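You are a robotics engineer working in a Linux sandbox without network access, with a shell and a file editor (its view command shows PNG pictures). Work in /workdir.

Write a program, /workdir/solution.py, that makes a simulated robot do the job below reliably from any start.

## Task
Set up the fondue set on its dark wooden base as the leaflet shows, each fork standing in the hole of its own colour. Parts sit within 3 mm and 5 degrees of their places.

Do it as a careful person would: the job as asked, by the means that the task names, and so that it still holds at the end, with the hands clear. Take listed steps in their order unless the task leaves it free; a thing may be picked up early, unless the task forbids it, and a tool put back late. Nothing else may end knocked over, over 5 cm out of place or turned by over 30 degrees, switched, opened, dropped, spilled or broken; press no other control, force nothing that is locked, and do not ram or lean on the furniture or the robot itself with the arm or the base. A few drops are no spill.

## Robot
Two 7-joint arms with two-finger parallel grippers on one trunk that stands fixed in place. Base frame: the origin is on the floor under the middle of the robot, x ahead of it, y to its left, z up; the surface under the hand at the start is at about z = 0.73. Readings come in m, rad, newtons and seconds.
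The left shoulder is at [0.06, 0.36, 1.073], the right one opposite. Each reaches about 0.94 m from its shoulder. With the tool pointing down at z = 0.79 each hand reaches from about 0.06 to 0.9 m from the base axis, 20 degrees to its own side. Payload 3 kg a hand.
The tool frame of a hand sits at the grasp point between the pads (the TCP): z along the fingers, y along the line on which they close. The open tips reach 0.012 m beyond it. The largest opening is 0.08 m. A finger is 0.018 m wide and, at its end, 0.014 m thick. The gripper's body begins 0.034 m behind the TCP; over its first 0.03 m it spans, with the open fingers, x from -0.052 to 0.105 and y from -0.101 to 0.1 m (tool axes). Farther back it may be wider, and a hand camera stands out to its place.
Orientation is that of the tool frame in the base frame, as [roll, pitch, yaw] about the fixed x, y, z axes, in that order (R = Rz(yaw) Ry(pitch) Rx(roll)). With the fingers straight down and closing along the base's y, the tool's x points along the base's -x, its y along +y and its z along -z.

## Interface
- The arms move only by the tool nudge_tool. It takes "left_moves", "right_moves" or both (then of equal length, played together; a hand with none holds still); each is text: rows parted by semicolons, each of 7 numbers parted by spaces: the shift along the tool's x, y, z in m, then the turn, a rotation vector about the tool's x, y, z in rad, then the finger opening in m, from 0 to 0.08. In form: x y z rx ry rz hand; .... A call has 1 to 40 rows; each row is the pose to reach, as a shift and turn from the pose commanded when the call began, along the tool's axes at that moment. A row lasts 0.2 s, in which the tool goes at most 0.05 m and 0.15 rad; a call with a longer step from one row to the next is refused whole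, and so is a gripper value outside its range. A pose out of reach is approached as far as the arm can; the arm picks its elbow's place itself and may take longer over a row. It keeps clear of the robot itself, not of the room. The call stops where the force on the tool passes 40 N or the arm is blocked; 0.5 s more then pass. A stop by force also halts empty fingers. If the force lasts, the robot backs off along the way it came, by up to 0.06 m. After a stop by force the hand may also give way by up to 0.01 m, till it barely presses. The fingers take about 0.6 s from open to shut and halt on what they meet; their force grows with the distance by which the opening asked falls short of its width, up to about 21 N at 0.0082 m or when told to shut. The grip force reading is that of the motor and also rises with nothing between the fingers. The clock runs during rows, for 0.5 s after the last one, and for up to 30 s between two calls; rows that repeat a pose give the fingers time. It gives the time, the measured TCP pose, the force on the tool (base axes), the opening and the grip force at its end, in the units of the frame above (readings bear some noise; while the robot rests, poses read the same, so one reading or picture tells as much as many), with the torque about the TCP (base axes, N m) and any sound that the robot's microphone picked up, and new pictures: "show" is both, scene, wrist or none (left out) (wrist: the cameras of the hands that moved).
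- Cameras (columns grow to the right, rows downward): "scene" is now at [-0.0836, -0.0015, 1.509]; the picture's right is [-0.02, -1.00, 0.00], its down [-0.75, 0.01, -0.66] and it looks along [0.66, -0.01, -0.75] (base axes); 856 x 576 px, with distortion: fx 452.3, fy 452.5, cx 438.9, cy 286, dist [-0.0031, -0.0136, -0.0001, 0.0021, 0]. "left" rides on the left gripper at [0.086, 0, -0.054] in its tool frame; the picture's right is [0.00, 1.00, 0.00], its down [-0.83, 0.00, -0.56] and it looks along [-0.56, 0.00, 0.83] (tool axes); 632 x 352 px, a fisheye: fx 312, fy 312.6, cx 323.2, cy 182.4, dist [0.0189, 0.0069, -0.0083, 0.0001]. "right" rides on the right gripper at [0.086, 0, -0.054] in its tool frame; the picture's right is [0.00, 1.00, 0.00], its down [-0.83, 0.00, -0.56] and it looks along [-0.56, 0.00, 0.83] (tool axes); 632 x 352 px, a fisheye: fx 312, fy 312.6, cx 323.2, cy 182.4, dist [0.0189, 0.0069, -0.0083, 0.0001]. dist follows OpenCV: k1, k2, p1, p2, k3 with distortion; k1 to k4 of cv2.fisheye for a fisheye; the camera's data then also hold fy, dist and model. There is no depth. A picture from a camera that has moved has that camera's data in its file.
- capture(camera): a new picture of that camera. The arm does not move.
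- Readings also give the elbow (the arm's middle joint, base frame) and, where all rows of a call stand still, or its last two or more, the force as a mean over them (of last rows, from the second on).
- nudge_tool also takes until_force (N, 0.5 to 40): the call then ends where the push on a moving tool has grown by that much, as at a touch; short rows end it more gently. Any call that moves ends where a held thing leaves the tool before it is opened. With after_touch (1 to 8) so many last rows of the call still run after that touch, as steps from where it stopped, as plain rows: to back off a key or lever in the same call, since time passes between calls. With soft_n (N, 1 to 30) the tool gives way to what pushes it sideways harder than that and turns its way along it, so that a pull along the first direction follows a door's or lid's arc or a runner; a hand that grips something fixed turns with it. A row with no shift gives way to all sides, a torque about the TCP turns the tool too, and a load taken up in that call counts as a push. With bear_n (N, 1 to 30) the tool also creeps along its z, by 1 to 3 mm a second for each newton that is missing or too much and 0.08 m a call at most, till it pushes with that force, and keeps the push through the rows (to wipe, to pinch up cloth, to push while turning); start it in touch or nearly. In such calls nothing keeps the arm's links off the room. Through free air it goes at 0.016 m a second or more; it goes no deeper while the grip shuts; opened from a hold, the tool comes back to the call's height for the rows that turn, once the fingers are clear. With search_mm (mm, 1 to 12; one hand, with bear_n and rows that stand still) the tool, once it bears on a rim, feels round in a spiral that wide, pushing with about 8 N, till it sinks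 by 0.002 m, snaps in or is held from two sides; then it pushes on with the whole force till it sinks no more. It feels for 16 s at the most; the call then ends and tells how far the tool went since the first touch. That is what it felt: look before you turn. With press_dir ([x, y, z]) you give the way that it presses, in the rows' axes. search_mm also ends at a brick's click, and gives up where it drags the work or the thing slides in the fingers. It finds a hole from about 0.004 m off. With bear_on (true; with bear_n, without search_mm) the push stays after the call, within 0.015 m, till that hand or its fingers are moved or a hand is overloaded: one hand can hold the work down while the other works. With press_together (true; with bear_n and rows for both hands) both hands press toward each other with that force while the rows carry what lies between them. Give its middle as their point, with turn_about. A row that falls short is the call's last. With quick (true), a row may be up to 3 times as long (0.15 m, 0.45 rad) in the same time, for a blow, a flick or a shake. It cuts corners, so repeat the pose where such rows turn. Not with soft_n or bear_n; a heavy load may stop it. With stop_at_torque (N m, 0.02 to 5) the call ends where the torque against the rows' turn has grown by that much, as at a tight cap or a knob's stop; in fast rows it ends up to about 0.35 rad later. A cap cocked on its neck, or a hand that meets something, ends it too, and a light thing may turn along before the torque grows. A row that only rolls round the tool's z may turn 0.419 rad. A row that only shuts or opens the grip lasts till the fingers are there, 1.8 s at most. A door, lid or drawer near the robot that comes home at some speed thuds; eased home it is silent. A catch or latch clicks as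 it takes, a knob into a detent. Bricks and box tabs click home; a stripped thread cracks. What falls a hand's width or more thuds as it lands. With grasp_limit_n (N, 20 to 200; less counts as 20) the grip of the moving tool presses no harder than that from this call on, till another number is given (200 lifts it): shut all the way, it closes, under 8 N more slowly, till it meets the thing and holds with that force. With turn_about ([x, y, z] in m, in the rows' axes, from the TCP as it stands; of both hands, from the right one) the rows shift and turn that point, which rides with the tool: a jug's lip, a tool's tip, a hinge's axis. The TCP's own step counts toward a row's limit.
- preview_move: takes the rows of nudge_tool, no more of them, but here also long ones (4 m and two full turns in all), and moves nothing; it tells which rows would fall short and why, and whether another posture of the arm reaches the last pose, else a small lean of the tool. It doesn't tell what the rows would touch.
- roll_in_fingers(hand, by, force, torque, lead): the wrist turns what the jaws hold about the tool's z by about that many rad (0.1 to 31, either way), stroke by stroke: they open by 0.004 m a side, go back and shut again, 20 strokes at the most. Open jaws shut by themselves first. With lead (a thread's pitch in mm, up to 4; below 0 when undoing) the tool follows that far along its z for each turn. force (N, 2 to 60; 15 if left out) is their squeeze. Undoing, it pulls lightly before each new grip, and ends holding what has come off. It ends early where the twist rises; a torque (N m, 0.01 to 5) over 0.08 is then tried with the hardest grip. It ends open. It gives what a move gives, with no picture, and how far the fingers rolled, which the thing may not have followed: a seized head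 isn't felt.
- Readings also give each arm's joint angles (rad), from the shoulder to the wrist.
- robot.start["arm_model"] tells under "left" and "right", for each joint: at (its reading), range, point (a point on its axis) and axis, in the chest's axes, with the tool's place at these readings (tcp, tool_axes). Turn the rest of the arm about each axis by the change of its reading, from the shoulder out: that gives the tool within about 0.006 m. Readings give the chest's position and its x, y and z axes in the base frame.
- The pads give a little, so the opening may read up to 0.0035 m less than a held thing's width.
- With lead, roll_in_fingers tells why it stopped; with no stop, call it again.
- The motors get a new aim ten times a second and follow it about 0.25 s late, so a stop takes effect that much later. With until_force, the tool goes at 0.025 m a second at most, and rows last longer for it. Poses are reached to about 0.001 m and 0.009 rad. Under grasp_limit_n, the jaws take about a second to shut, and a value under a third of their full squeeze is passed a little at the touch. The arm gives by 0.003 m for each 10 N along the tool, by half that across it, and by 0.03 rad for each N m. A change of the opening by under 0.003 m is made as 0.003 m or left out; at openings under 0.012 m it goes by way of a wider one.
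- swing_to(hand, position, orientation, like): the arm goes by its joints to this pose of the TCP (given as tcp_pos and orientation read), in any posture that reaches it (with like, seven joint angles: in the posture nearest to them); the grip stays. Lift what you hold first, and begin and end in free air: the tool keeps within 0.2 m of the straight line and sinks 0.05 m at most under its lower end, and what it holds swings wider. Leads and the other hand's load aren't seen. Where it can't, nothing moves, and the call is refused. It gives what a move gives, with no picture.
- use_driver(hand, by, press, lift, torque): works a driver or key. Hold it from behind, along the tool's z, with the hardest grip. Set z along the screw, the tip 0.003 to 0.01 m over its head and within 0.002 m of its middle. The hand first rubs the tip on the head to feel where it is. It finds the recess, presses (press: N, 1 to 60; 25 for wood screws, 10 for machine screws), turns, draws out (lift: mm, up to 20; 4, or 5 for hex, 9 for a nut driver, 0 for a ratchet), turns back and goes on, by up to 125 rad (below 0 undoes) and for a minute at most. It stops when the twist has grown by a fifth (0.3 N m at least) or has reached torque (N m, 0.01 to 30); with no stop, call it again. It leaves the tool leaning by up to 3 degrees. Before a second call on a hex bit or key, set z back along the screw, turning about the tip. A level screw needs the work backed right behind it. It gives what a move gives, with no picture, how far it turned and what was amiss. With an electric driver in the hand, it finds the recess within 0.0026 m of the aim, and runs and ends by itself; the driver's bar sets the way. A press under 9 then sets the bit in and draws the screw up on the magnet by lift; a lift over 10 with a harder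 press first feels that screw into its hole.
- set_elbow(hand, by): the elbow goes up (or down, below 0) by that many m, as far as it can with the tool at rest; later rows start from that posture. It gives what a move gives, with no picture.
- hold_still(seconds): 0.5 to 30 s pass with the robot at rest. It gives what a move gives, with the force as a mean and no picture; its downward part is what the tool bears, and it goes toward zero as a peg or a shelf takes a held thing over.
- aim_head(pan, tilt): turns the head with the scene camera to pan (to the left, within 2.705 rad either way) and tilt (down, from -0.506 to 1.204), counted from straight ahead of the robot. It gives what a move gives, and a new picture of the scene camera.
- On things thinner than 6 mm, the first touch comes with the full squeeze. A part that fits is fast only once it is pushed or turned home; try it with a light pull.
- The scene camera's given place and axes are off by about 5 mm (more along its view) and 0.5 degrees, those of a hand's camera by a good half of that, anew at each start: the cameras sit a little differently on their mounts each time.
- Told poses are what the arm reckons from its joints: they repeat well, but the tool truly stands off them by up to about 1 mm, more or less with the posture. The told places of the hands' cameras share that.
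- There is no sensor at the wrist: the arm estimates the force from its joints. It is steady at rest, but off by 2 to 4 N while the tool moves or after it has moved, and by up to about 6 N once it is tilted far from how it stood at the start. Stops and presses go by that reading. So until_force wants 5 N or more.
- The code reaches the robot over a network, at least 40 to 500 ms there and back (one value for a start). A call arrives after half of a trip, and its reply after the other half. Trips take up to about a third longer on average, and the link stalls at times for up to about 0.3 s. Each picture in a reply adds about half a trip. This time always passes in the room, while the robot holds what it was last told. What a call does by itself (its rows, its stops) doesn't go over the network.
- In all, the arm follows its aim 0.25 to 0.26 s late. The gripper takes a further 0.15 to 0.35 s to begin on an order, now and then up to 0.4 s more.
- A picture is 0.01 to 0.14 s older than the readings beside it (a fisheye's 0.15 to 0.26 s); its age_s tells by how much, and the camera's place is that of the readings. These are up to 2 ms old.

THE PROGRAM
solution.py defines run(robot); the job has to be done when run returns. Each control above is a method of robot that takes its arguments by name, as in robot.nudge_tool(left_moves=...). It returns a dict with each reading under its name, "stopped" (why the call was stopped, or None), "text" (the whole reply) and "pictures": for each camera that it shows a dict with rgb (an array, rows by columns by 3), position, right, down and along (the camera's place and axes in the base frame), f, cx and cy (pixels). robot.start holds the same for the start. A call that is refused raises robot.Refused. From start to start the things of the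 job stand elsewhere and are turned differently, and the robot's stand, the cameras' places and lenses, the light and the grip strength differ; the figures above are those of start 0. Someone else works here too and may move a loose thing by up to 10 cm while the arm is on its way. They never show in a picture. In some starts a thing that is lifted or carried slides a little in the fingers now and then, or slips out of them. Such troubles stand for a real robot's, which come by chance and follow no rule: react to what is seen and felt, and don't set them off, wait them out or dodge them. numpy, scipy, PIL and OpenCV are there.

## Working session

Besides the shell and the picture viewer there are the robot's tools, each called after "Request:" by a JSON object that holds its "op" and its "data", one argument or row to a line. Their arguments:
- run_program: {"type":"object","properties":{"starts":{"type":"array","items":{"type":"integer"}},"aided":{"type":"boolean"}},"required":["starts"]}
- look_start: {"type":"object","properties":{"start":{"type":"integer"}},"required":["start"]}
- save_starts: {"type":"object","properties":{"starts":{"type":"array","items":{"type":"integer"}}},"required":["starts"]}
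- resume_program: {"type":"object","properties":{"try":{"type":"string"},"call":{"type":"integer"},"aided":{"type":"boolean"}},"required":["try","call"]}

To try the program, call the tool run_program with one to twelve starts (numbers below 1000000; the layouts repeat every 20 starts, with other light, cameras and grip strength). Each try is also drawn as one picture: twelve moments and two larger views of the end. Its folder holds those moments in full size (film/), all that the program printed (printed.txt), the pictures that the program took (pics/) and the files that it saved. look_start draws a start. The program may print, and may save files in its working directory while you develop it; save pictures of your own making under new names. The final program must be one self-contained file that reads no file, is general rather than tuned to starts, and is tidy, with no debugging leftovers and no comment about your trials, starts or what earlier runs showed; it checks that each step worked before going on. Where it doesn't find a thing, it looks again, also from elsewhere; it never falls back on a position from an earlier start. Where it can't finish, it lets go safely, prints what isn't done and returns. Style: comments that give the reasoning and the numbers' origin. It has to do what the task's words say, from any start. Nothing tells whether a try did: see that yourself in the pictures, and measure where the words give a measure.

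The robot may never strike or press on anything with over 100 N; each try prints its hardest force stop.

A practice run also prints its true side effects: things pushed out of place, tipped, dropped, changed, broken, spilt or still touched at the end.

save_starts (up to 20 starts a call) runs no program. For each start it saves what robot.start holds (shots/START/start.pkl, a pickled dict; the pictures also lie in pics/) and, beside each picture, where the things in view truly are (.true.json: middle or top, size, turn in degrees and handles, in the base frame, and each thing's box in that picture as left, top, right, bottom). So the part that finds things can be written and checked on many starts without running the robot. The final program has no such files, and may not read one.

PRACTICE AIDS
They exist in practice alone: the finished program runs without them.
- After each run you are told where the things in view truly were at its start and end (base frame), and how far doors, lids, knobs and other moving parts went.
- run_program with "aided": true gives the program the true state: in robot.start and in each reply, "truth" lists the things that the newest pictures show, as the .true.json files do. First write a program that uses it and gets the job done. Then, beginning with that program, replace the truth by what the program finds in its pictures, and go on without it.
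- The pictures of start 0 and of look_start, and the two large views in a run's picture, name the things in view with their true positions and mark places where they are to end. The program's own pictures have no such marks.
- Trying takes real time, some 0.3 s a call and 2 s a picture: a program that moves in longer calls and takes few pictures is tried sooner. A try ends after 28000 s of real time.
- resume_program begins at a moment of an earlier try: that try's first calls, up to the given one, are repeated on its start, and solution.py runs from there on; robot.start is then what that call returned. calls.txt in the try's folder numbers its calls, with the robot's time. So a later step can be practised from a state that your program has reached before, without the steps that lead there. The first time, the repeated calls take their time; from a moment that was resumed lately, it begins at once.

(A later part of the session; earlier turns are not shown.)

```bash
cd /workdir && ls -la . src dev && wc -l src/*
```

```text
.:
total 80
drwxr-xr-x  8 agent agent  4096 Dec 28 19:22 .
drwxr-xr-x 22 root  root   4096 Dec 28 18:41 ..
drwxr-xr-x  2 agent agent  4096 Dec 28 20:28 dev
drwxr-xr-x  2 agent agent  4096 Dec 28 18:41 pics
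drwxr-xr-x  8 agent agent  4096 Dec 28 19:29 runs
drwxr-xr-x 42 agent agent  4096 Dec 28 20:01 shots
-rw-r--r--  1 agent agent 37852 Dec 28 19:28 solution.py
drwxr-xr-x  2 agent agent  4096 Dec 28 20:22 src
drwxr-xr-x  3 agent agent  4096 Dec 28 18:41 start0
-rw-r--r--  1 agent agent   921 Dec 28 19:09 tools_truth.py

dev:
total 76
drwxr-xr-x 2 agent agent 4096 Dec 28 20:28 .
drwxr-xr-x 8 agent agent 4096 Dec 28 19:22 ..
-rw-r--r-- 1 agent agent 7381 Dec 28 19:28 aided1.py
-rw-r--r-- 1 agent agent 2230 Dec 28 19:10 cam.py
-rw-r--r-- 1 agent agent 1881 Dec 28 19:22 geo_base.py
-rw-r--r-- 1 agent agent 2895 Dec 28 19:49 geo_fingers.py
-rw-r--r-- 1 agent agent 2759 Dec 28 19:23 geo_parts.py
-rw-r--r-- 1 agent agent 1244 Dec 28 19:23 geo_view.py
-rw-r--r-- 1 agent agent 3851 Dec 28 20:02 lib.py
-rw-r--r-- 1 agent agent 1559 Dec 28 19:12 lib0.py
-rw-r--r-- 1 agent agent  533 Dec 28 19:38 logmont.py
-rw-r--r-- 1 agent agent  567 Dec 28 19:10 mont.py
-rw-r--r-- 1 agent agent  909 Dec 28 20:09 t_find.py
-rw-r--r-- 1 agent agent 1753 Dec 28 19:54 t_outl.py
-rw-r--r-- 1 agent agent 1339 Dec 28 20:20 t_parts.py
-rw-r--r-- 1 agent agent 2216 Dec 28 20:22 t_plan.py
-rw-r--r-- 1 agent agent 2474 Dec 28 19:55 t_pot.py
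-rw-r--r-- 1 agent agent  922 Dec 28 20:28 t_wrist.py

src:
total 76
drwxr-xr-x 2 agent agent  4096 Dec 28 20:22 .
drwxr-xr-x 8 agent agent  4096 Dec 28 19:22 ..
-rw-r--r-- 1 agent agent 19086 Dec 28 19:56 10_core.py
-rw-r--r-- 1 agent agent 12784 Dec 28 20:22 20_space.py
-rw-r--r-- 1 agent agent 11477 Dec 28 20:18 30_kit.py
-rw-r--r-- 1 agent agent  8529 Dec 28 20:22 40_table.py
-rw-r--r-- 1 agent agent  7847 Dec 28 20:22 50_moves.py
  431 src/10_core.py
  250 src/20_space.py
  240 src/30_kit.py
  182 src/40_table.py
  146 src/50_moves.py
 1249 total
```

```bash
cd /workdir && cat src/10_core.py src/20_space.py
```

```text
import copy
import itertools

import cv2
import numpy as np
from scipy.optimize import least_squares, linear_sum_assignment
from scipy.spatial.transform import Rotation

X, Y, Z = np.eye(3)


# ---------------------------------------------------------------------------------------------
# Poses
# ---------------------------------------------------------------------------------------------

def unit(v):
    v = np.asarray(v, float)
    return v / (np.linalg.norm(v, axis=-1, keepdims=True) + 1e-12)


def rot(vector):
    """Rotation matrix of a rotation vector."""
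    return cv2.Rodrigues(np.asarray(vector, float))[0]


def rotvec(matrix):
    return Rotation.from_matrix(matrix).as_rotvec()


def wrap(angle, period=2 * np.pi):
    return (angle + period / 2) % period - period / 2


def heading(angle):
    return np.array([np.cos(angle), np.sin(angle), 0.0])


def swing(a, b):
    """The smallest rotation that takes direction a to direction b."""
    axis = np.cross(a, b)
    return rot(unit(axis) * np.arctan2(np.linalg.norm(axis), np.dot(a, b)))


class Pose:
    """A rigid placement: `a @ b` chains two, `a(points)` carries points into a's parent frame."""

    def __init__(self, p=(0, 0, 0), R=None):
        self.p = np.array(p, float)
        self.R = np.eye(3) if R is None else np.array(R, float)

    def __matmul__(self, other):
        return Pose(self.p + self.R @ other.p, self.R @ other.R)

    def __call__(self, points):
        return np.asarray(points, float) @ self.R.T + self.p

    def inv(self):
        return Pose(-self.R.T @ self.p, self.R.T)

    def shifted(self, by):
        return Pose(self.p + by, self.R)

    def stepped(self, x):
        """Shifted by x[:3] and turned about its own origin by x[3:], both in its own axes."""
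        return self @ Pose(x[:3], rot(x[3:6]))

    def toward(self, other, share):
        return Pose(self.p + share * (other.p - self.p),
                    self.R @ rot(share * rotvec(self.R.T @ other.R)))

    @property
    def axis(self):
        return self.R[:, 2]

    @property
    def tilt(self):
        return np.arccos(np.clip(self.R[2, 2], -1, 1))

    @property
    def yaw(self):
        level = swing(self.axis, Z) @ self.R
        return np.arctan2(level[1, 0], level[0, 0])


def upright(p, yaw=0.0):
    return Pose(p, rot(yaw * Z))


def carried(points, p, R):
    """Points (n, 3) placed at each of many poses (p, R)."""
    turned = np.matmul(points.astype(np.float32), np.swapaxes(R, -1, -2).astype(np.float32))
    return turned + p[..., None, :].astype(np.float32)


def grid(*spans):
    """All points of a grid about zero; each span is (half of its length, step)."""
    ticks = [np.arange(-round(half / step), round(half / step) + 1) * step for half, step in spans]
    return np.stack(np.meshgrid(*ticks, indexing="ij"), -1)


def ring_points(radius, z, count, at=(0, 0)):
    angles = (np.arange(count) + 0.5) * 2 * np.pi / count
    return np.column_stack([at[0] + radius * np.cos(angles), at[1] + radius * np.sin(angles),
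                            np.full(count, z)])


class Solid:
    """A body made of tubes about its z axis (inner radius, outer radius, bottom, top) and of
    boxes (low corner, high corner)."""

    def __init__(self, tubes=(), boxes=()):
        self.tubes = np.array(tubes, float).reshape(-1, 4)
        self.boxes = np.array(boxes, float).reshape(-1, 2, 3)

    def points(self, gap):
        """Points on its faces, at most `gap` apart."""
        def ticks(a, b):
            return np.linspace(a, b, int(np.ceil((b - a) / gap)) + 1)

        found = []
        for inner, outer, z0, z1 in self.tubes:
            levels = [(r, z) for r in ticks(inner, outer) for z in (z0, z1)]
            levels += [(r, z) for r in (inner, outer) if r for z in ticks(z0, z1)[1:-1]]
            found += [ring_points(r, z, int(2 * np.pi * r / gap) + 1) for r, z in levels]
        for box, flat in itertools.product(self.boxes, range(3)):
            spans = [box[:, i] if i == flat else ticks(*box[:, i]) for i in range(3)]
            found.append(np.stack(np.meshgrid(*spans), -1).reshape(-1, 3))
        return np.concatenate(found)

    def hides(self, points, eye, skin=0.0005):
        """Whether the lines from `points` to `eye` pass deeper than `skin` through the body."""
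        p = points[:, None]
        d = eye - p + 1e-12
        a, b = (self.boxes[:, 0] + skin - p) / d, (self.boxes[:, 1] - skin - p) / d
        in_box = np.maximum(np.minimum(a, b).max(-1), 0) < np.minimum(np.maximum(a, b).min(-1), 1)
        inner, outer, z0, z1 = self.tubes.T
        a, b = (z0 + skin - p[..., 2]) / d[..., 2], (z1 - skin - p[..., 2]) / d[..., 2]
        enter, leave = np.maximum(np.minimum(a, b), 0), np.minimum(np.maximum(a, b), 1)
        closest = -np.sum(p[..., :2] * d[..., :2], -1) / np.sum(d[..., :2] ** 2, -1)
        first, last, least = (np.hypot(p[..., 0] + t * d[..., 0], p[..., 1] + t * d[..., 1])
                              for t in (enter, leave, np.clip(closest, enter, leave)))
        in_tube = (enter < leave) & (least < outer - skin) & (np.maximum(first, last) > inner + skin)
        return in_box.any(1) | in_tube.any(1)


# ---------------------------------------------------------------------------------------------
# Pictures, and fitting models to their edges
# ---------------------------------------------------------------------------------------------

class View:
    """A picture with its lens, its camera's pose (axes: right, down, along) and the placed
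    solids that may stand in the line of sight."""

    def __init__(self, picture):
        self.rgb = np.asarray(picture["rgb"], np.float32)
        self.smooth = cv2.GaussianBlur(self.rgb, (0, 0), 0.7)
        self.focal = np.array([picture["f"], picture.get("fy", picture["f"])], float)
        self.centre = np.array([picture["cx"], picture["cy"]], float)
        self.dist = np.array(picture.get("dist", np.zeros(5)), float)
        self.fisheye = picture.get("model") == "fisheye"
        axes = np.column_stack([picture["right"], picture["down"], picture["along"]])
        u, _, vt = np.linalg.svd(axes)
        self.pose = Pose(picture["position"], u @ vt)
        self.tool = None
        self.screens = []

    def behind(self, screens):
        view = copy.copy(self)
        view.screens = self.screens + screens
        return view

    def project(self, points):
        local = (np.asarray(points) - self.pose.p) @ self.pose.R
        x, y, z = local[..., 0], local[..., 1], local[..., 2]
        k = self.dist
        if self.fisheye:
            r = np.hypot(x, y) + 1e-12
            t = np.minimum(np.arctan2(r, z), 1.6)
            t2 = t * t
            s = t * (1 + t2 * (k[0] + t2 * (k[1] + t2 * (k[2] + t2 * k[3])))) / r
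            u, v = x * s, y * s
        else:
            z = np.maximum(z, 1e-3)
            x, y = x / z, y / z
            r2 = np.minimum(x * x + y * y, 2.5)
            s = 1 + r2 * (k[0] + r2 * (k[1] + r2 * k[4]))
            u = x * s + 2 * k[2] * x * y + k[3] * (r2 + 2 * x * x)
            v = y * s + k[2] * (r2 + 2 * y * y) + 2 * k[3] * x * y
        return np.stack([u, v], -1) * self.focal + self.centre

    def read(self, pixels):
        """The colours at these pixel positions, interpolated."""
        flat = np.asarray(pixels, np.float32).reshape(-1, 2)
        padded = np.zeros(((len(flat) // 1024 + 1) * 1024, 2), np.float32)
        padded[:len(flat)] = flat
        out = cv2.remap(self.smooth, padded.reshape(-1, 1024, 2), None, cv2.INTER_LINEAR,
                        borderMode=cv2.BORDER_REPLICATE)
        return out.reshape(-1, 3)[:len(flat)].reshape(np.shape(pixels)[:-1] + (3,))

    def frames(self, pixels):
        """Which pixels lie in the picture; a fisheye's corners are black from 1.1 f on."""
        size = np.array(self.rgb.shape[1::-1])
        inside = np.all((pixels > 3) & (pixels < size - 4), -1)
        if self.fisheye:
            inside &= np.linalg.norm(pixels - self.centre, axis=-1) < 1.1 * self.focal[0]
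        return inside

    def sees(self, points):
        seen = self.frames(self.project(points))
        for pose, solid in self.screens:
            inverse = pose.inv()
            seen[seen] = ~solid.hides(inverse(points[seen]), inverse(self.pose.p))
        return seen

    def colours(self, points):
        """The colours of those points that are in sight."""
        return self.read(self.project(points[self.sees(points)]))


# An edge's contrast is the colour weighting that rises from its inner side to its outer side.
ANY = np.zeros(3)
DARK_INSIDE = np.ones(3) / np.sqrt(3)
BRIGHT_INSIDE = -DARK_INSIDE


class Edges:
    """Sample points on a model's edges, each with its tangent, outward direction and contrast."""

    FIELDS = ("points", "tangents", "outward", "contrast")

    def __init__(self, points, tangents, outward, contrast=ANY):
        self.points = np.asarray(points, float)
        self.tangents, self.outward, self.contrast = (
            np.broadcast_to(a, self.points.shape) for a in (tangents, outward, contrast))

    @staticmethod
    def join(pieces):
        return Edges(*(np.concatenate([getattr(piece, name) for piece in pieces])
                       for name in Edges.FIELDS))

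    def only(self, keep):
        return Edges(*(getattr(self, name)[keep] for name in self.FIELDS))

    def placed(self, pose):
        return Edges(pose(self.points), self.tangents @ pose.R.T, self.outward @ pose.R.T,
                     self.contrast)


def circle(radius, z, contrast=ANY, count=48, at=(0, 0)):
    outward = ring_points(1, 0, count)
    return Edges(ring_points(radius, z, count, at), np.cross(Z, outward), outward, contrast)


def line(a, b, outward, contrast=ANY, count=12):
    a, b = np.array(a, float), np.array(b, float)
    return Edges(np.linspace(a, b, count), unit(b - a), outward, contrast)


def flanks(radius, z0, z1, eye, contrast=ANY, count=12):
    """The two outlines of a cylinder about the z axis, as seen from the point `eye`."""
    bearing = np.arctan2(eye[1], eye[0])
    spread = np.arccos(min(radius / max(np.hypot(eye[0], eye[1]), 1e-6), 1.0))
    sides = [heading(bearing + sign * spread) for sign in (1, -1)]
    return Edges.join([line(radius * s + z0 * Z, radius * s + z1 * Z, s, contrast,
                            count if spread > 0.3 else 0) for s in sides])


def rim(radius, z, wall, face, eye, contrast=ANY, crease=None, count=48):
    """Where a round wall (1: it faces outward, -1: inward) meets a flat face (1: up, -1: down).

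    Where just one of the two is seen, the rim stands against the background with `contrast`;
    where both are, it is a crease, which counts only if its contrast (from face to wall) is given.
    """
    ring = circle(radius, z, count=count)
    sight = eye - ring.points
    wall_seen, face_seen = wall * np.sum(ring.outward * sight, 1) > 0, face * sight[:, 2] > 0
    both = (wall_seen & face_seen)[:, None]
    edges = Edges(ring.points, ring.tangents, wall * ring.outward + np.where(both, -face, face) * Z,
                  np.where(both, ANY if crease is None else crease, contrast))
    return edges.only((wall_seen != face_seen) | (both[:, 0] & (crease is not None)))


def box_outline(low, high, eye, contrast=ANY, gap=0.004, rounding=0.0):
    """The edges of a box that stand against the background; they may be rounded."""
    low, high, axes = np.add(low, rounding), np.subtract(high, rounding), np.eye(3)
    pieces = []
    for i, j, k in ((0, 1, 2), (1, 2, 0), (2, 0, 1)):
        for sj, sk in itertools.product((-1, 1), repeat=2):
            corner = sj * axes[j] + sk * axes[k]
            middle = (low + high + corner * (high - low)) / 2
            if (sj * (eye - middle)[j] > 0) != (sk * (eye - middle)[k] > 0):
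                outward = unit(np.cross(axes[i], eye - middle))
                outward *= np.sign(outward @ corner)
                middle, half = middle + rounding * outward, (high - low)[i] / 2
                pieces.append(line(middle - half * axes[i], middle + half * axes[i], outward,
                                   contrast, int(2 * half / gap) + 1))
    return Edges.join(pieces)


def edges_in_sight(view, outline, pose):
    """The model's edges that the view can see at this pose (in the model's frame), their
    normals in the picture, and their share of all the edges that face the camera."""
    edges = outline(pose.inv()(view.pose.p))
    seen = view.sees(pose(edges.points))
    edges = edges.only(seen)
    placed = edges.placed(pose)
    pixels = view.project(placed.points)
    along = unit(view.project(placed.points + 1e-4 * placed.tangents) - pixels)
    normals = np.column_stack([along[:, 1], -along[:, 0]])
    out = view.project(placed.points + 1e-4 * placed.outward) - pixels
    normals *= np.where(np.sum(normals * out, 1) < 0, -1, 1)[:, None]
    return edges, normals, seen.sum() / max(len(seen), 1)


def edge_rise(inner, outer, contrast):
    """The step between the colours on an edge's two sides (..., 3), and the same as a share of
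    their brightness. That makes an edge in the shade count like one in the light; the 25 grey
    levels added keep the grain of dark areas from counting."""
    step = outer - inner
    rise = np.where(contrast.any(-1), np.einsum("...c,...c", step, contrast),
                    np.sqrt(np.einsum("...c,...c", step, step)))
    return rise, rise / ((outer + inner) @ np.full(3, 1 / 6) + 25)


def score_edges(view, pixels, normals, contrast, gap):
    """From 0 to 1, how well sets of edge points (..., n, 2) lie within `gap` pixels of edges."""
    _, strength = edge_rise(view.read(pixels - gap * normals), view.read(pixels + gap * normals),
                            contrast)
    found = np.tanh(np.maximum(strength, 0) / 0.4) * view.frames(pixels)
    return found.sum(-1) / max(len(normals), 1)


def match_edges(view, pixels, normals, contrast, reach):
    """Looks for each edge point up to `reach` pixels along its normal. Gives the pixels found
    and a weight from 0 (nothing there) to 1 (a clear edge)."""
    along = np.column_stack([-normals[:, 1], normals[:, 0]])
    steps = np.arange(-np.ceil(reach) - 1.5, np.ceil(reach) + 1.6, 0.5)
    probes = pixels[:, None] + steps[None, :, None] * normals[:, None]
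    profile = np.mean([view.read(probes + s * along[:, None]) for s in (-1, 0, 1)], 0)
    rise, strength = edge_rise(profile[:, :-4], profile[:, 4:], contrast[:, None])
    steps, left, mid, right = steps[3:-3], rise[:, :-2], rise[:, 1:-1], rise[:, 2:]
    peaks = np.where((mid >= left) & (mid > right), np.maximum(strength[:, 1:-1], 0), 0)
    best = np.argmax(np.sqrt(peaks) * np.exp(-0.5 * (steps / reach) ** 2), 1)
    rows = np.arange(len(pixels))
    a, b, c = left[rows, best], mid[rows, best], right[rows, best]
    offset = steps[best] + 0.5 * np.clip(0.5 * (a - c) / (a - 2 * b + c - 1e-9), -0.5, 0.5)
    return pixels + offset[:, None] * normals, np.clip((peaks[rows, best] - 0.04) / 0.12, 0, 1)


< truncated lines 350-395 >
...         for view, points, found, normals in matches])

        weight, miss = np.concatenate(weights), misses(x)
        slopes = np.column_stack([(misses(x + 1e-5 * np.eye(6)[i]) - miss) / 1e-5 for i in free])
        step = np.zeros(len(free))
        for scale in (reach / 2, reach / 3, reach / 4, reach / 4):
            # Neighbouring points share their errors, so each counts as good to one pixel only.
            w = weight / (1 + ((miss + slopes @ step) / scale) ** 2) ** 2
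            step = -np.linalg.solve(slopes.T @ (w[:, None] * slopes) + np.diag(sigma ** -2.0),
                                    slopes.T @ (w * miss) + x[free] / sigma ** 2)
        x[free] += step
    support = np.sum(weight * (np.abs(misses(x)) < 1.0)) / max(len(weight), 1)
    return Fit(guess.at(x), support, max(shares))


def search(views, outline, guess):
    """Like refine, for a guess that may be many pixels off: a population of poses drawn from
    it is bred toward the first view's edges, and its best is refined beside the guess itself."""
    view, random, count, kept = views[0], np.random.default_rng(0), 500, 40
    best = np.zeros((1, 6))
    for round_, gap in enumerate((4, 4, 3, 3, 2, 2, 1.5, 1.5)):
        edges, normals, _ = edges_in_sight(view, outline, guess.at(best[0] * (round_ > 3)))
        some = slice(None, None, len(normals) // 100 + 1)
        if round_:
            a, b, c = best[random.integers(len(best), size=(3, count))]
            x = a + random.random((count, 1)) * (b - c) * 0.7
            x += random.normal(size=x.shape) * guess.sigma * 0.15 * 0.7 ** round_
        else:
            x = random.normal(size=(3 * count, 6)) * guess.sigma
        x = np.concatenate([best, x])
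        points = carried(guess.relative(edges.points[some]), x[:, :3],
                         Rotation.from_rotvec(x[:, 3:]).as_matrix())
        scores = score_edges(view, view.project(guess.frame(points)), normals[some],
                             edges.contrast[some], gap) - 0.003 * guess.oddness(x)
        best = x[np.argsort(-scores)[:kept]]
    fits = [refine(views, outline, guess, x) for x in (None, best[0])]
    return max(fits, key=lambda fit: fit.support * min(fit.in_view / 0.3, 1))


# ---------------------------------------------------------------------------------------------
# The hands, and the room that they need
# ---------------------------------------------------------------------------------------------

def fingers(opening):
    """Pad, slanted shank and root of both fingers, in the tool frame."""
    half = opening / 2
    left = [((-0.009, half, -0.012), (0.009, half + 0.014, 0.012)),
            ((-0.010, half + 0.002, -0.021), (0.010, half + 0.021, -0.012)),
            ((-0.010, half + 0.008, -0.034), (0.010, half + 0.027, -0.021))]
    return Solid(boxes=left + [((a[0], -b[1], a[2]), (b[0], -a[1], b[2])) for a, b in left])


def pad_outline(opening):
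    """Edges of the black pads and of their white shanks, as the hand camera sees them. The sizes
    were fitted to pictures of many cameras, whose mounts' errors average out."""
    front, top, tip, seam, back = 0.00875, -0.00595, 0.009, 0.0092, 0.0141
    pieces = []
    for mirror in ((1, 1, 1), (1, -1, 1)):
        for a, b, outward, contrast, count in (
                ((front, seam, top + 0.002), (front, seam, tip - 0.002), Y, DARK_INSIDE, 14),
                ((0.007, seam - 0.001, top), (-0.007, seam - 0.001, top), Y, DARK_INSIDE, 10),
                ((front, 0.001, tip), (front, seam - 0.001, tip), Z, DARK_INSIDE, 8),
                ((front, seam + 0.001, tip), (front, back - 0.001, tip), Z, ANY, 3),
                ((front, 0.002, top), (front, seam - 0.001, top), -Z, ANY, 6),
                ((front, back, top + 0.004), (front, back, tip - 0.002), Y, ANY, 10)):
            a, b = (np.add(p, opening / 2 * Y) * mirror for p in (a, b))
            pieces.append(line(a, b, outward * mirror, contrast, count))
    return Edges.join(pieces)


# The hand in its tool frame, measured in side views: the body; then the box on its back, the
# camera, its strut, and the arm's last link.
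PALM = ((-0.024, -0.103, -0.112), (0.024, 0.103, -0.034))
HAND_SKIN = Solid([(0.046, 0.046, -0.20, -0.107)],
                  [PALM, ((-0.053, -0.018, -0.082), (-0.025, 0.018, -0.040)),
                   ((0.078, -0.017, -0.082), (0.112, 0.017, -0.046)),
                   ((0.024, -0.007, -0.098), (0.078, 0.007, -0.070))]).points(0.014)
# The hand camera's nominal place on the tool: it looks 34.2 degrees back toward the fingers.
CAMERA_MOUNT = Pose((0.086, 0, -0.054), rot(-0.5971 * Y) @ rot(np.pi / 2 * Z))

# The clearance that is ample, (sideways, below). The wrist's is large because the arm picks its
# elbow's place itself, which moves the wrist by a few cm.
AMPLE_FINGERS, AMPLE_HAND, AMPLE_WRIST = (0.0075, 0.003), (0.02, 0.012), (0.04, 0.04)
AMPLE_UNDER_WAY = (0.015, 0.015)


class HeightMap:
    """How high the things on the table stand at each place. The hand always comes from above,
    so whatever is under a thing's top counts as solid."""

    CELL = 0.0025
    ORIGIN = np.array([0.0, -1.0])
    SHAPE = (520, 800)

    def __init__(self, heights):
        self.heights = np.array(np.broadcast_to(heights, self.SHAPE), np.float32)
        self.grown = {}

    @classmethod
    def places(cls, z):
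        xy = np.moveaxis(np.indices(cls.SHAPE), 0, -1) * cls.CELL + cls.ORIGIN
        return np.dstack([xy, np.full(cls.SHAPE, z)])

    @classmethod
    def cells(cls, points):
        return tuple(np.clip(((points[..., i] - float(cls.ORIGIN[i])) / cls.CELL + 0.5)
                             .astype(np.int32), 0, cls.SHAPE[i] - 1) for i in range(2))

    def add(self, points):
        """Raises the map to these surface points, which lie closer together than its cells."""
        np.maximum.at(self.heights, self.cells(points), points[:, 2].astype(np.float32))
        self.grown = {}

    def within(self, margin):
        """The map of the greatest heights within `margin`."""
        radius = int(round(margin / self.CELL))
        if radius not in self.grown:
            disc = cv2.getStructuringElement(cv2.MORPH_ELLIPSE, (2 * radius + 1,) * 2)
            self.grown[radius] = cv2.dilate(self.heights, disc)
        return self.grown[radius]

    def gap(self, points, margin=0.0):
        """How far each set of points (..., n, 3) stands above everything within `margin`."""
        return np.min(points[..., 2] - self.within(margin)[self.cells(points)], -1)

    def room(self, points, ample):
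        """Clearance of each set of points as a share of `ample`: 1 at most, and below 0 where
        they are inside something."""
        cells, (sideways, below) = self.cells(points), ample
        gaps = {share: np.min(points[..., 2] - self.within(share * sideways)[cells], -1)
                for share in (0.33, 0.67, 1.0)}
        return np.max([np.minimum(share, gap / below) for share, gap in gaps.items()], 0)


# ---------------------------------------------------------------------------------------------
# The arms
# ---------------------------------------------------------------------------------------------

DOWN = np.diag([-1.0, 1.0, -1.0])
FULL_OPENING = 0.08
# Lengths from the arm model: TCP to the wrist's level, the wrist's sideways step, shoulder to
# elbow, elbow to wrist, and the angle by which the forearm's axis misses the elbow.
WRIST_BACK, WRIST_STEP, UPPER_ARM, FOREARM, FOREARM_SKEW = 0.207, 0.088, 0.3266, 0.3928, 0.2116
LONGEST_REACH = 0.708           # 11 mm short of the stretched arm
WRIST_DOME = 0.056 * np.concatenate([ring_points(np.sin(t), -np.cos(t), count)
                                     for t, count in ((0, 1), (0.5, 6), (1.0, 10), (1.5, 12))])


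def tool_turn(yaw, lean=0.0):
    """Fingers down, camera behind them when seen along `yaw`; lean tips them away from it."""
    return rot(yaw * Z) @ rot(-lean * Y) @ DOWN


class Posture:
    """Where wrist and forearm stand for tool poses (p, R), with the elbow up."""

    def __init__(self, arm, p, R):
        z = R[..., 2]
        hub = p - WRIST_BACK * z
        outward = unit((hub - arm.shoulder) * [1, 1, 0])
        forearm = unit(outward - 0.5 * Z)
        for _ in range(4):
            step = unit(forearm - np.sum(forearm * z, -1, keepdims=True) * z)
            wrist = hub - WRIST_STEP * step
            reach = np.linalg.norm(wrist - arm.shoulder, axis=-1, keepdims=True)
            ahead = (wrist - arm.shoulder) / reach
            up = unit(Z - ahead[..., 2:] * ahead)
            cosine = (FOREARM ** 2 + reach ** 2 - UPPER_ARM ** 2) / (2 * FOREARM * reach)
            slope = np.arccos(np.clip(cosine, -1, 1)) + FOREARM_SKEW
            forearm = np.cos(slope) * ahead - np.sin(slope) * up
        self.wrist, self.forearm, self.reach = wrist, forearm, reach[..., 0]
        self.hinge = np.cross(z, step)
        bend = (np.arccos(np.clip(np.sum(forearm * z, -1), -1, 1))
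                * np.sign(np.sum(step * outward, -1)))
        # The last joint reads 0 with the camera toward the wrist; the two arms are mirrored.
        roll = arm.mirror * np.arctan2(np.sum(step * R[..., 1], -1), -np.sum(step * R[..., 0], -1))
        middle, half_range = np.mean(arm.roll_range), np.ptp(arm.roll_range) / 2
        self.roll = middle + wrap(roll - middle)
        # 1 is comfortable and 0 the limit: of the arm's length, of folding it (0.26 m), of the
        # wrist coming straight (its two rolls then line up), and of the last joint's range.
        self.ease = np.minimum.reduce([
            (LONGEST_REACH - self.reach) / 0.03, (self.reach - 0.26) / 0.04,
            (bend - 0.25) / 0.2, (half_range - 0.25 - np.abs(self.roll - middle)) / 0.2,
            np.ones_like(self.reach)])

    def skin(self):
        """Points on the underside of the wrist and of the forearm's last 0.24 m."""
        centres = [self.wrist + a * self.hinge - b * self.forearm
                   for a, b in itertools.product((-0.045, 0, 0.045), (0, 0.06, 0.12, 0.18, 0.24))]
        points = np.stack(centres, -2)[..., None, :] + WRIST_DOME
        return points.reshape(*self.reach.shape, len(centres) * len(WRIST_DOME), 3).astype(np.float32)


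class Trouble(Exception):
    """Something did not go as planned; the text says what."""


class Arm:
    """One arm with its hand camera. Every move is reckoned from the measured pose, so that the
    small steady gap between that and the commanded one drops out."""

    def __init__(self, robot, side):
        self.robot, self.side = robot, side
        self.mirror = -1 if side == "left" else 1
        start = robot.start
        model = start["arm_model"][side]
        self.shoulder = np.add(start["chest position"], model["point"][0])
        self.roll_range = model["range"][6]
        self.take_readings(start)
        self.opening = FULL_OPENING
        self.mount_error, self.mount_support = Pose(), 0.0

    def take_readings(self, reply):
        self.reply = reply
        angles = reply[self.side + "_orientation"]
        self.pose = Pose(reply[self.side + "_tcp_pos"],
                         Rotation.from_euler("xyz", angles).as_matrix())
        self.width = reply[self.side + "_gripper_width"]

    def run(self, poses, show=False, **options):
        """Plays these poses as rows. Tells whether a touch that was asked for ended them."""
        origin = self.pose
        while poses:
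            steps = [origin.inv() @ pose for pose in poses[:40]]
            turns = [rotvec(step.R) for step in steps]
            # A rotation vector flips at half a turn, so a call ends well before that.
            count = next((i for i, t in enumerate(turns) if np.linalg.norm(t) > 2.6), len(turns))
            rows = [" ".join(f"{v:.6f}" for v in (*step.p, *turn, self.opening))
                    for step, turn in zip(steps[:count], turns)]
            if show and count == len(poses):
                options["show"] = "wrist"
            reply = self.robot.nudge_tool(**{self.side + "_moves": ";".join(rows)}, **options)
            self.take_readings(reply)
            stopped = reply["stopped"] or ""
            if "as much as was asked" in stopped or "it sank" in stopped:
                return True
            if stopped or "out of reach" in reply["text"]:
                raise Trouble(stopped or f"the {self.side} arm fell short")
            origin, poses = poses[count - 1], poses[count:]
        return False

    def glide(self, goal, stride=0.015, show=False, **options):
        """A straight move at `stride` m a row. The arm follows 0.25 s late and a picture is as
        much older again, so two rows that stand still come before one."""
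        angle = np.linalg.norm(rotvec(self.pose.R.T @ goal.R))
        count = int(max(np.linalg.norm(goal.p - self.pose.p), angle / 8) / stride) + 1
        rows = [self.pose.toward(goal, (i + 1) / count) for i in range(count)]
        return self.run(rows + [goal] * (2 * show), show, **options)

    def set_opening(self, opening):
        if opening != self.opening:
            self.opening = opening
            self.run([self.pose] * 3)

    def view(self):
        """The hand camera's picture, from the last reply if it came with one."""
        picture = self.reply.get("pictures", {}).get(self.side)
        if picture is None:
            picture = self.robot.capture(camera=self.side)["pictures"][self.side]
        view = View(picture)
        self.pose = view.pose @ CAMERA_MOUNT.inv()
        view.pose = view.pose @ self.mount_error
        view.screens = [(self.pose, fingers(self.width)), (self.pose, Solid(boxes=[PALM]))]
        return view

    def calibrate(self):
        """Finds how the camera sits on its mount from where it sees the wide open fingers, whose
        place is known. The try in which most of their outline agreed is kept."""
        view, pads = self.view(), pad_outline(self.width)
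        view.pose, view.screens = CAMERA_MOUNT, []
        # The mount is off by some 3 mm and 0.25 degrees, and more along the line of sight.
        guess = Guess(Pose(), [0.003, 0.003, 0.004, 0.004, 0.004, 0.004], CAMERA_MOUNT)
        fit = search([view], lambda eye: pads, guess)
        if fit.support > self.mount_support:
            self.mount_error = CAMERA_MOUNT.inv() @ fit.pose.inv() @ CAMERA_MOUNT
            self.mount_support = fit.support

    def score(self, heights, p, R, opening):
        """How well the arm can stand at many tool poses: the least of its ease and of the
        clearances of fingers, hand and wrist, each 1 where ample."""
        score = Posture(self, p, R).ease
        for skin, ample in ((fingers(opening).points(0.007), AMPLE_FINGERS),
                            (HAND_SKIN, AMPLE_HAND), (None, AMPLE_WRIST)):
            ok = score > 0
            points = Posture(self, p[ok], R[ok]).skin() if skin is None else carried(skin, p[ok], R[ok])
            score[ok] = np.minimum(score[ok], heights.room(points, ample))
        return score
```

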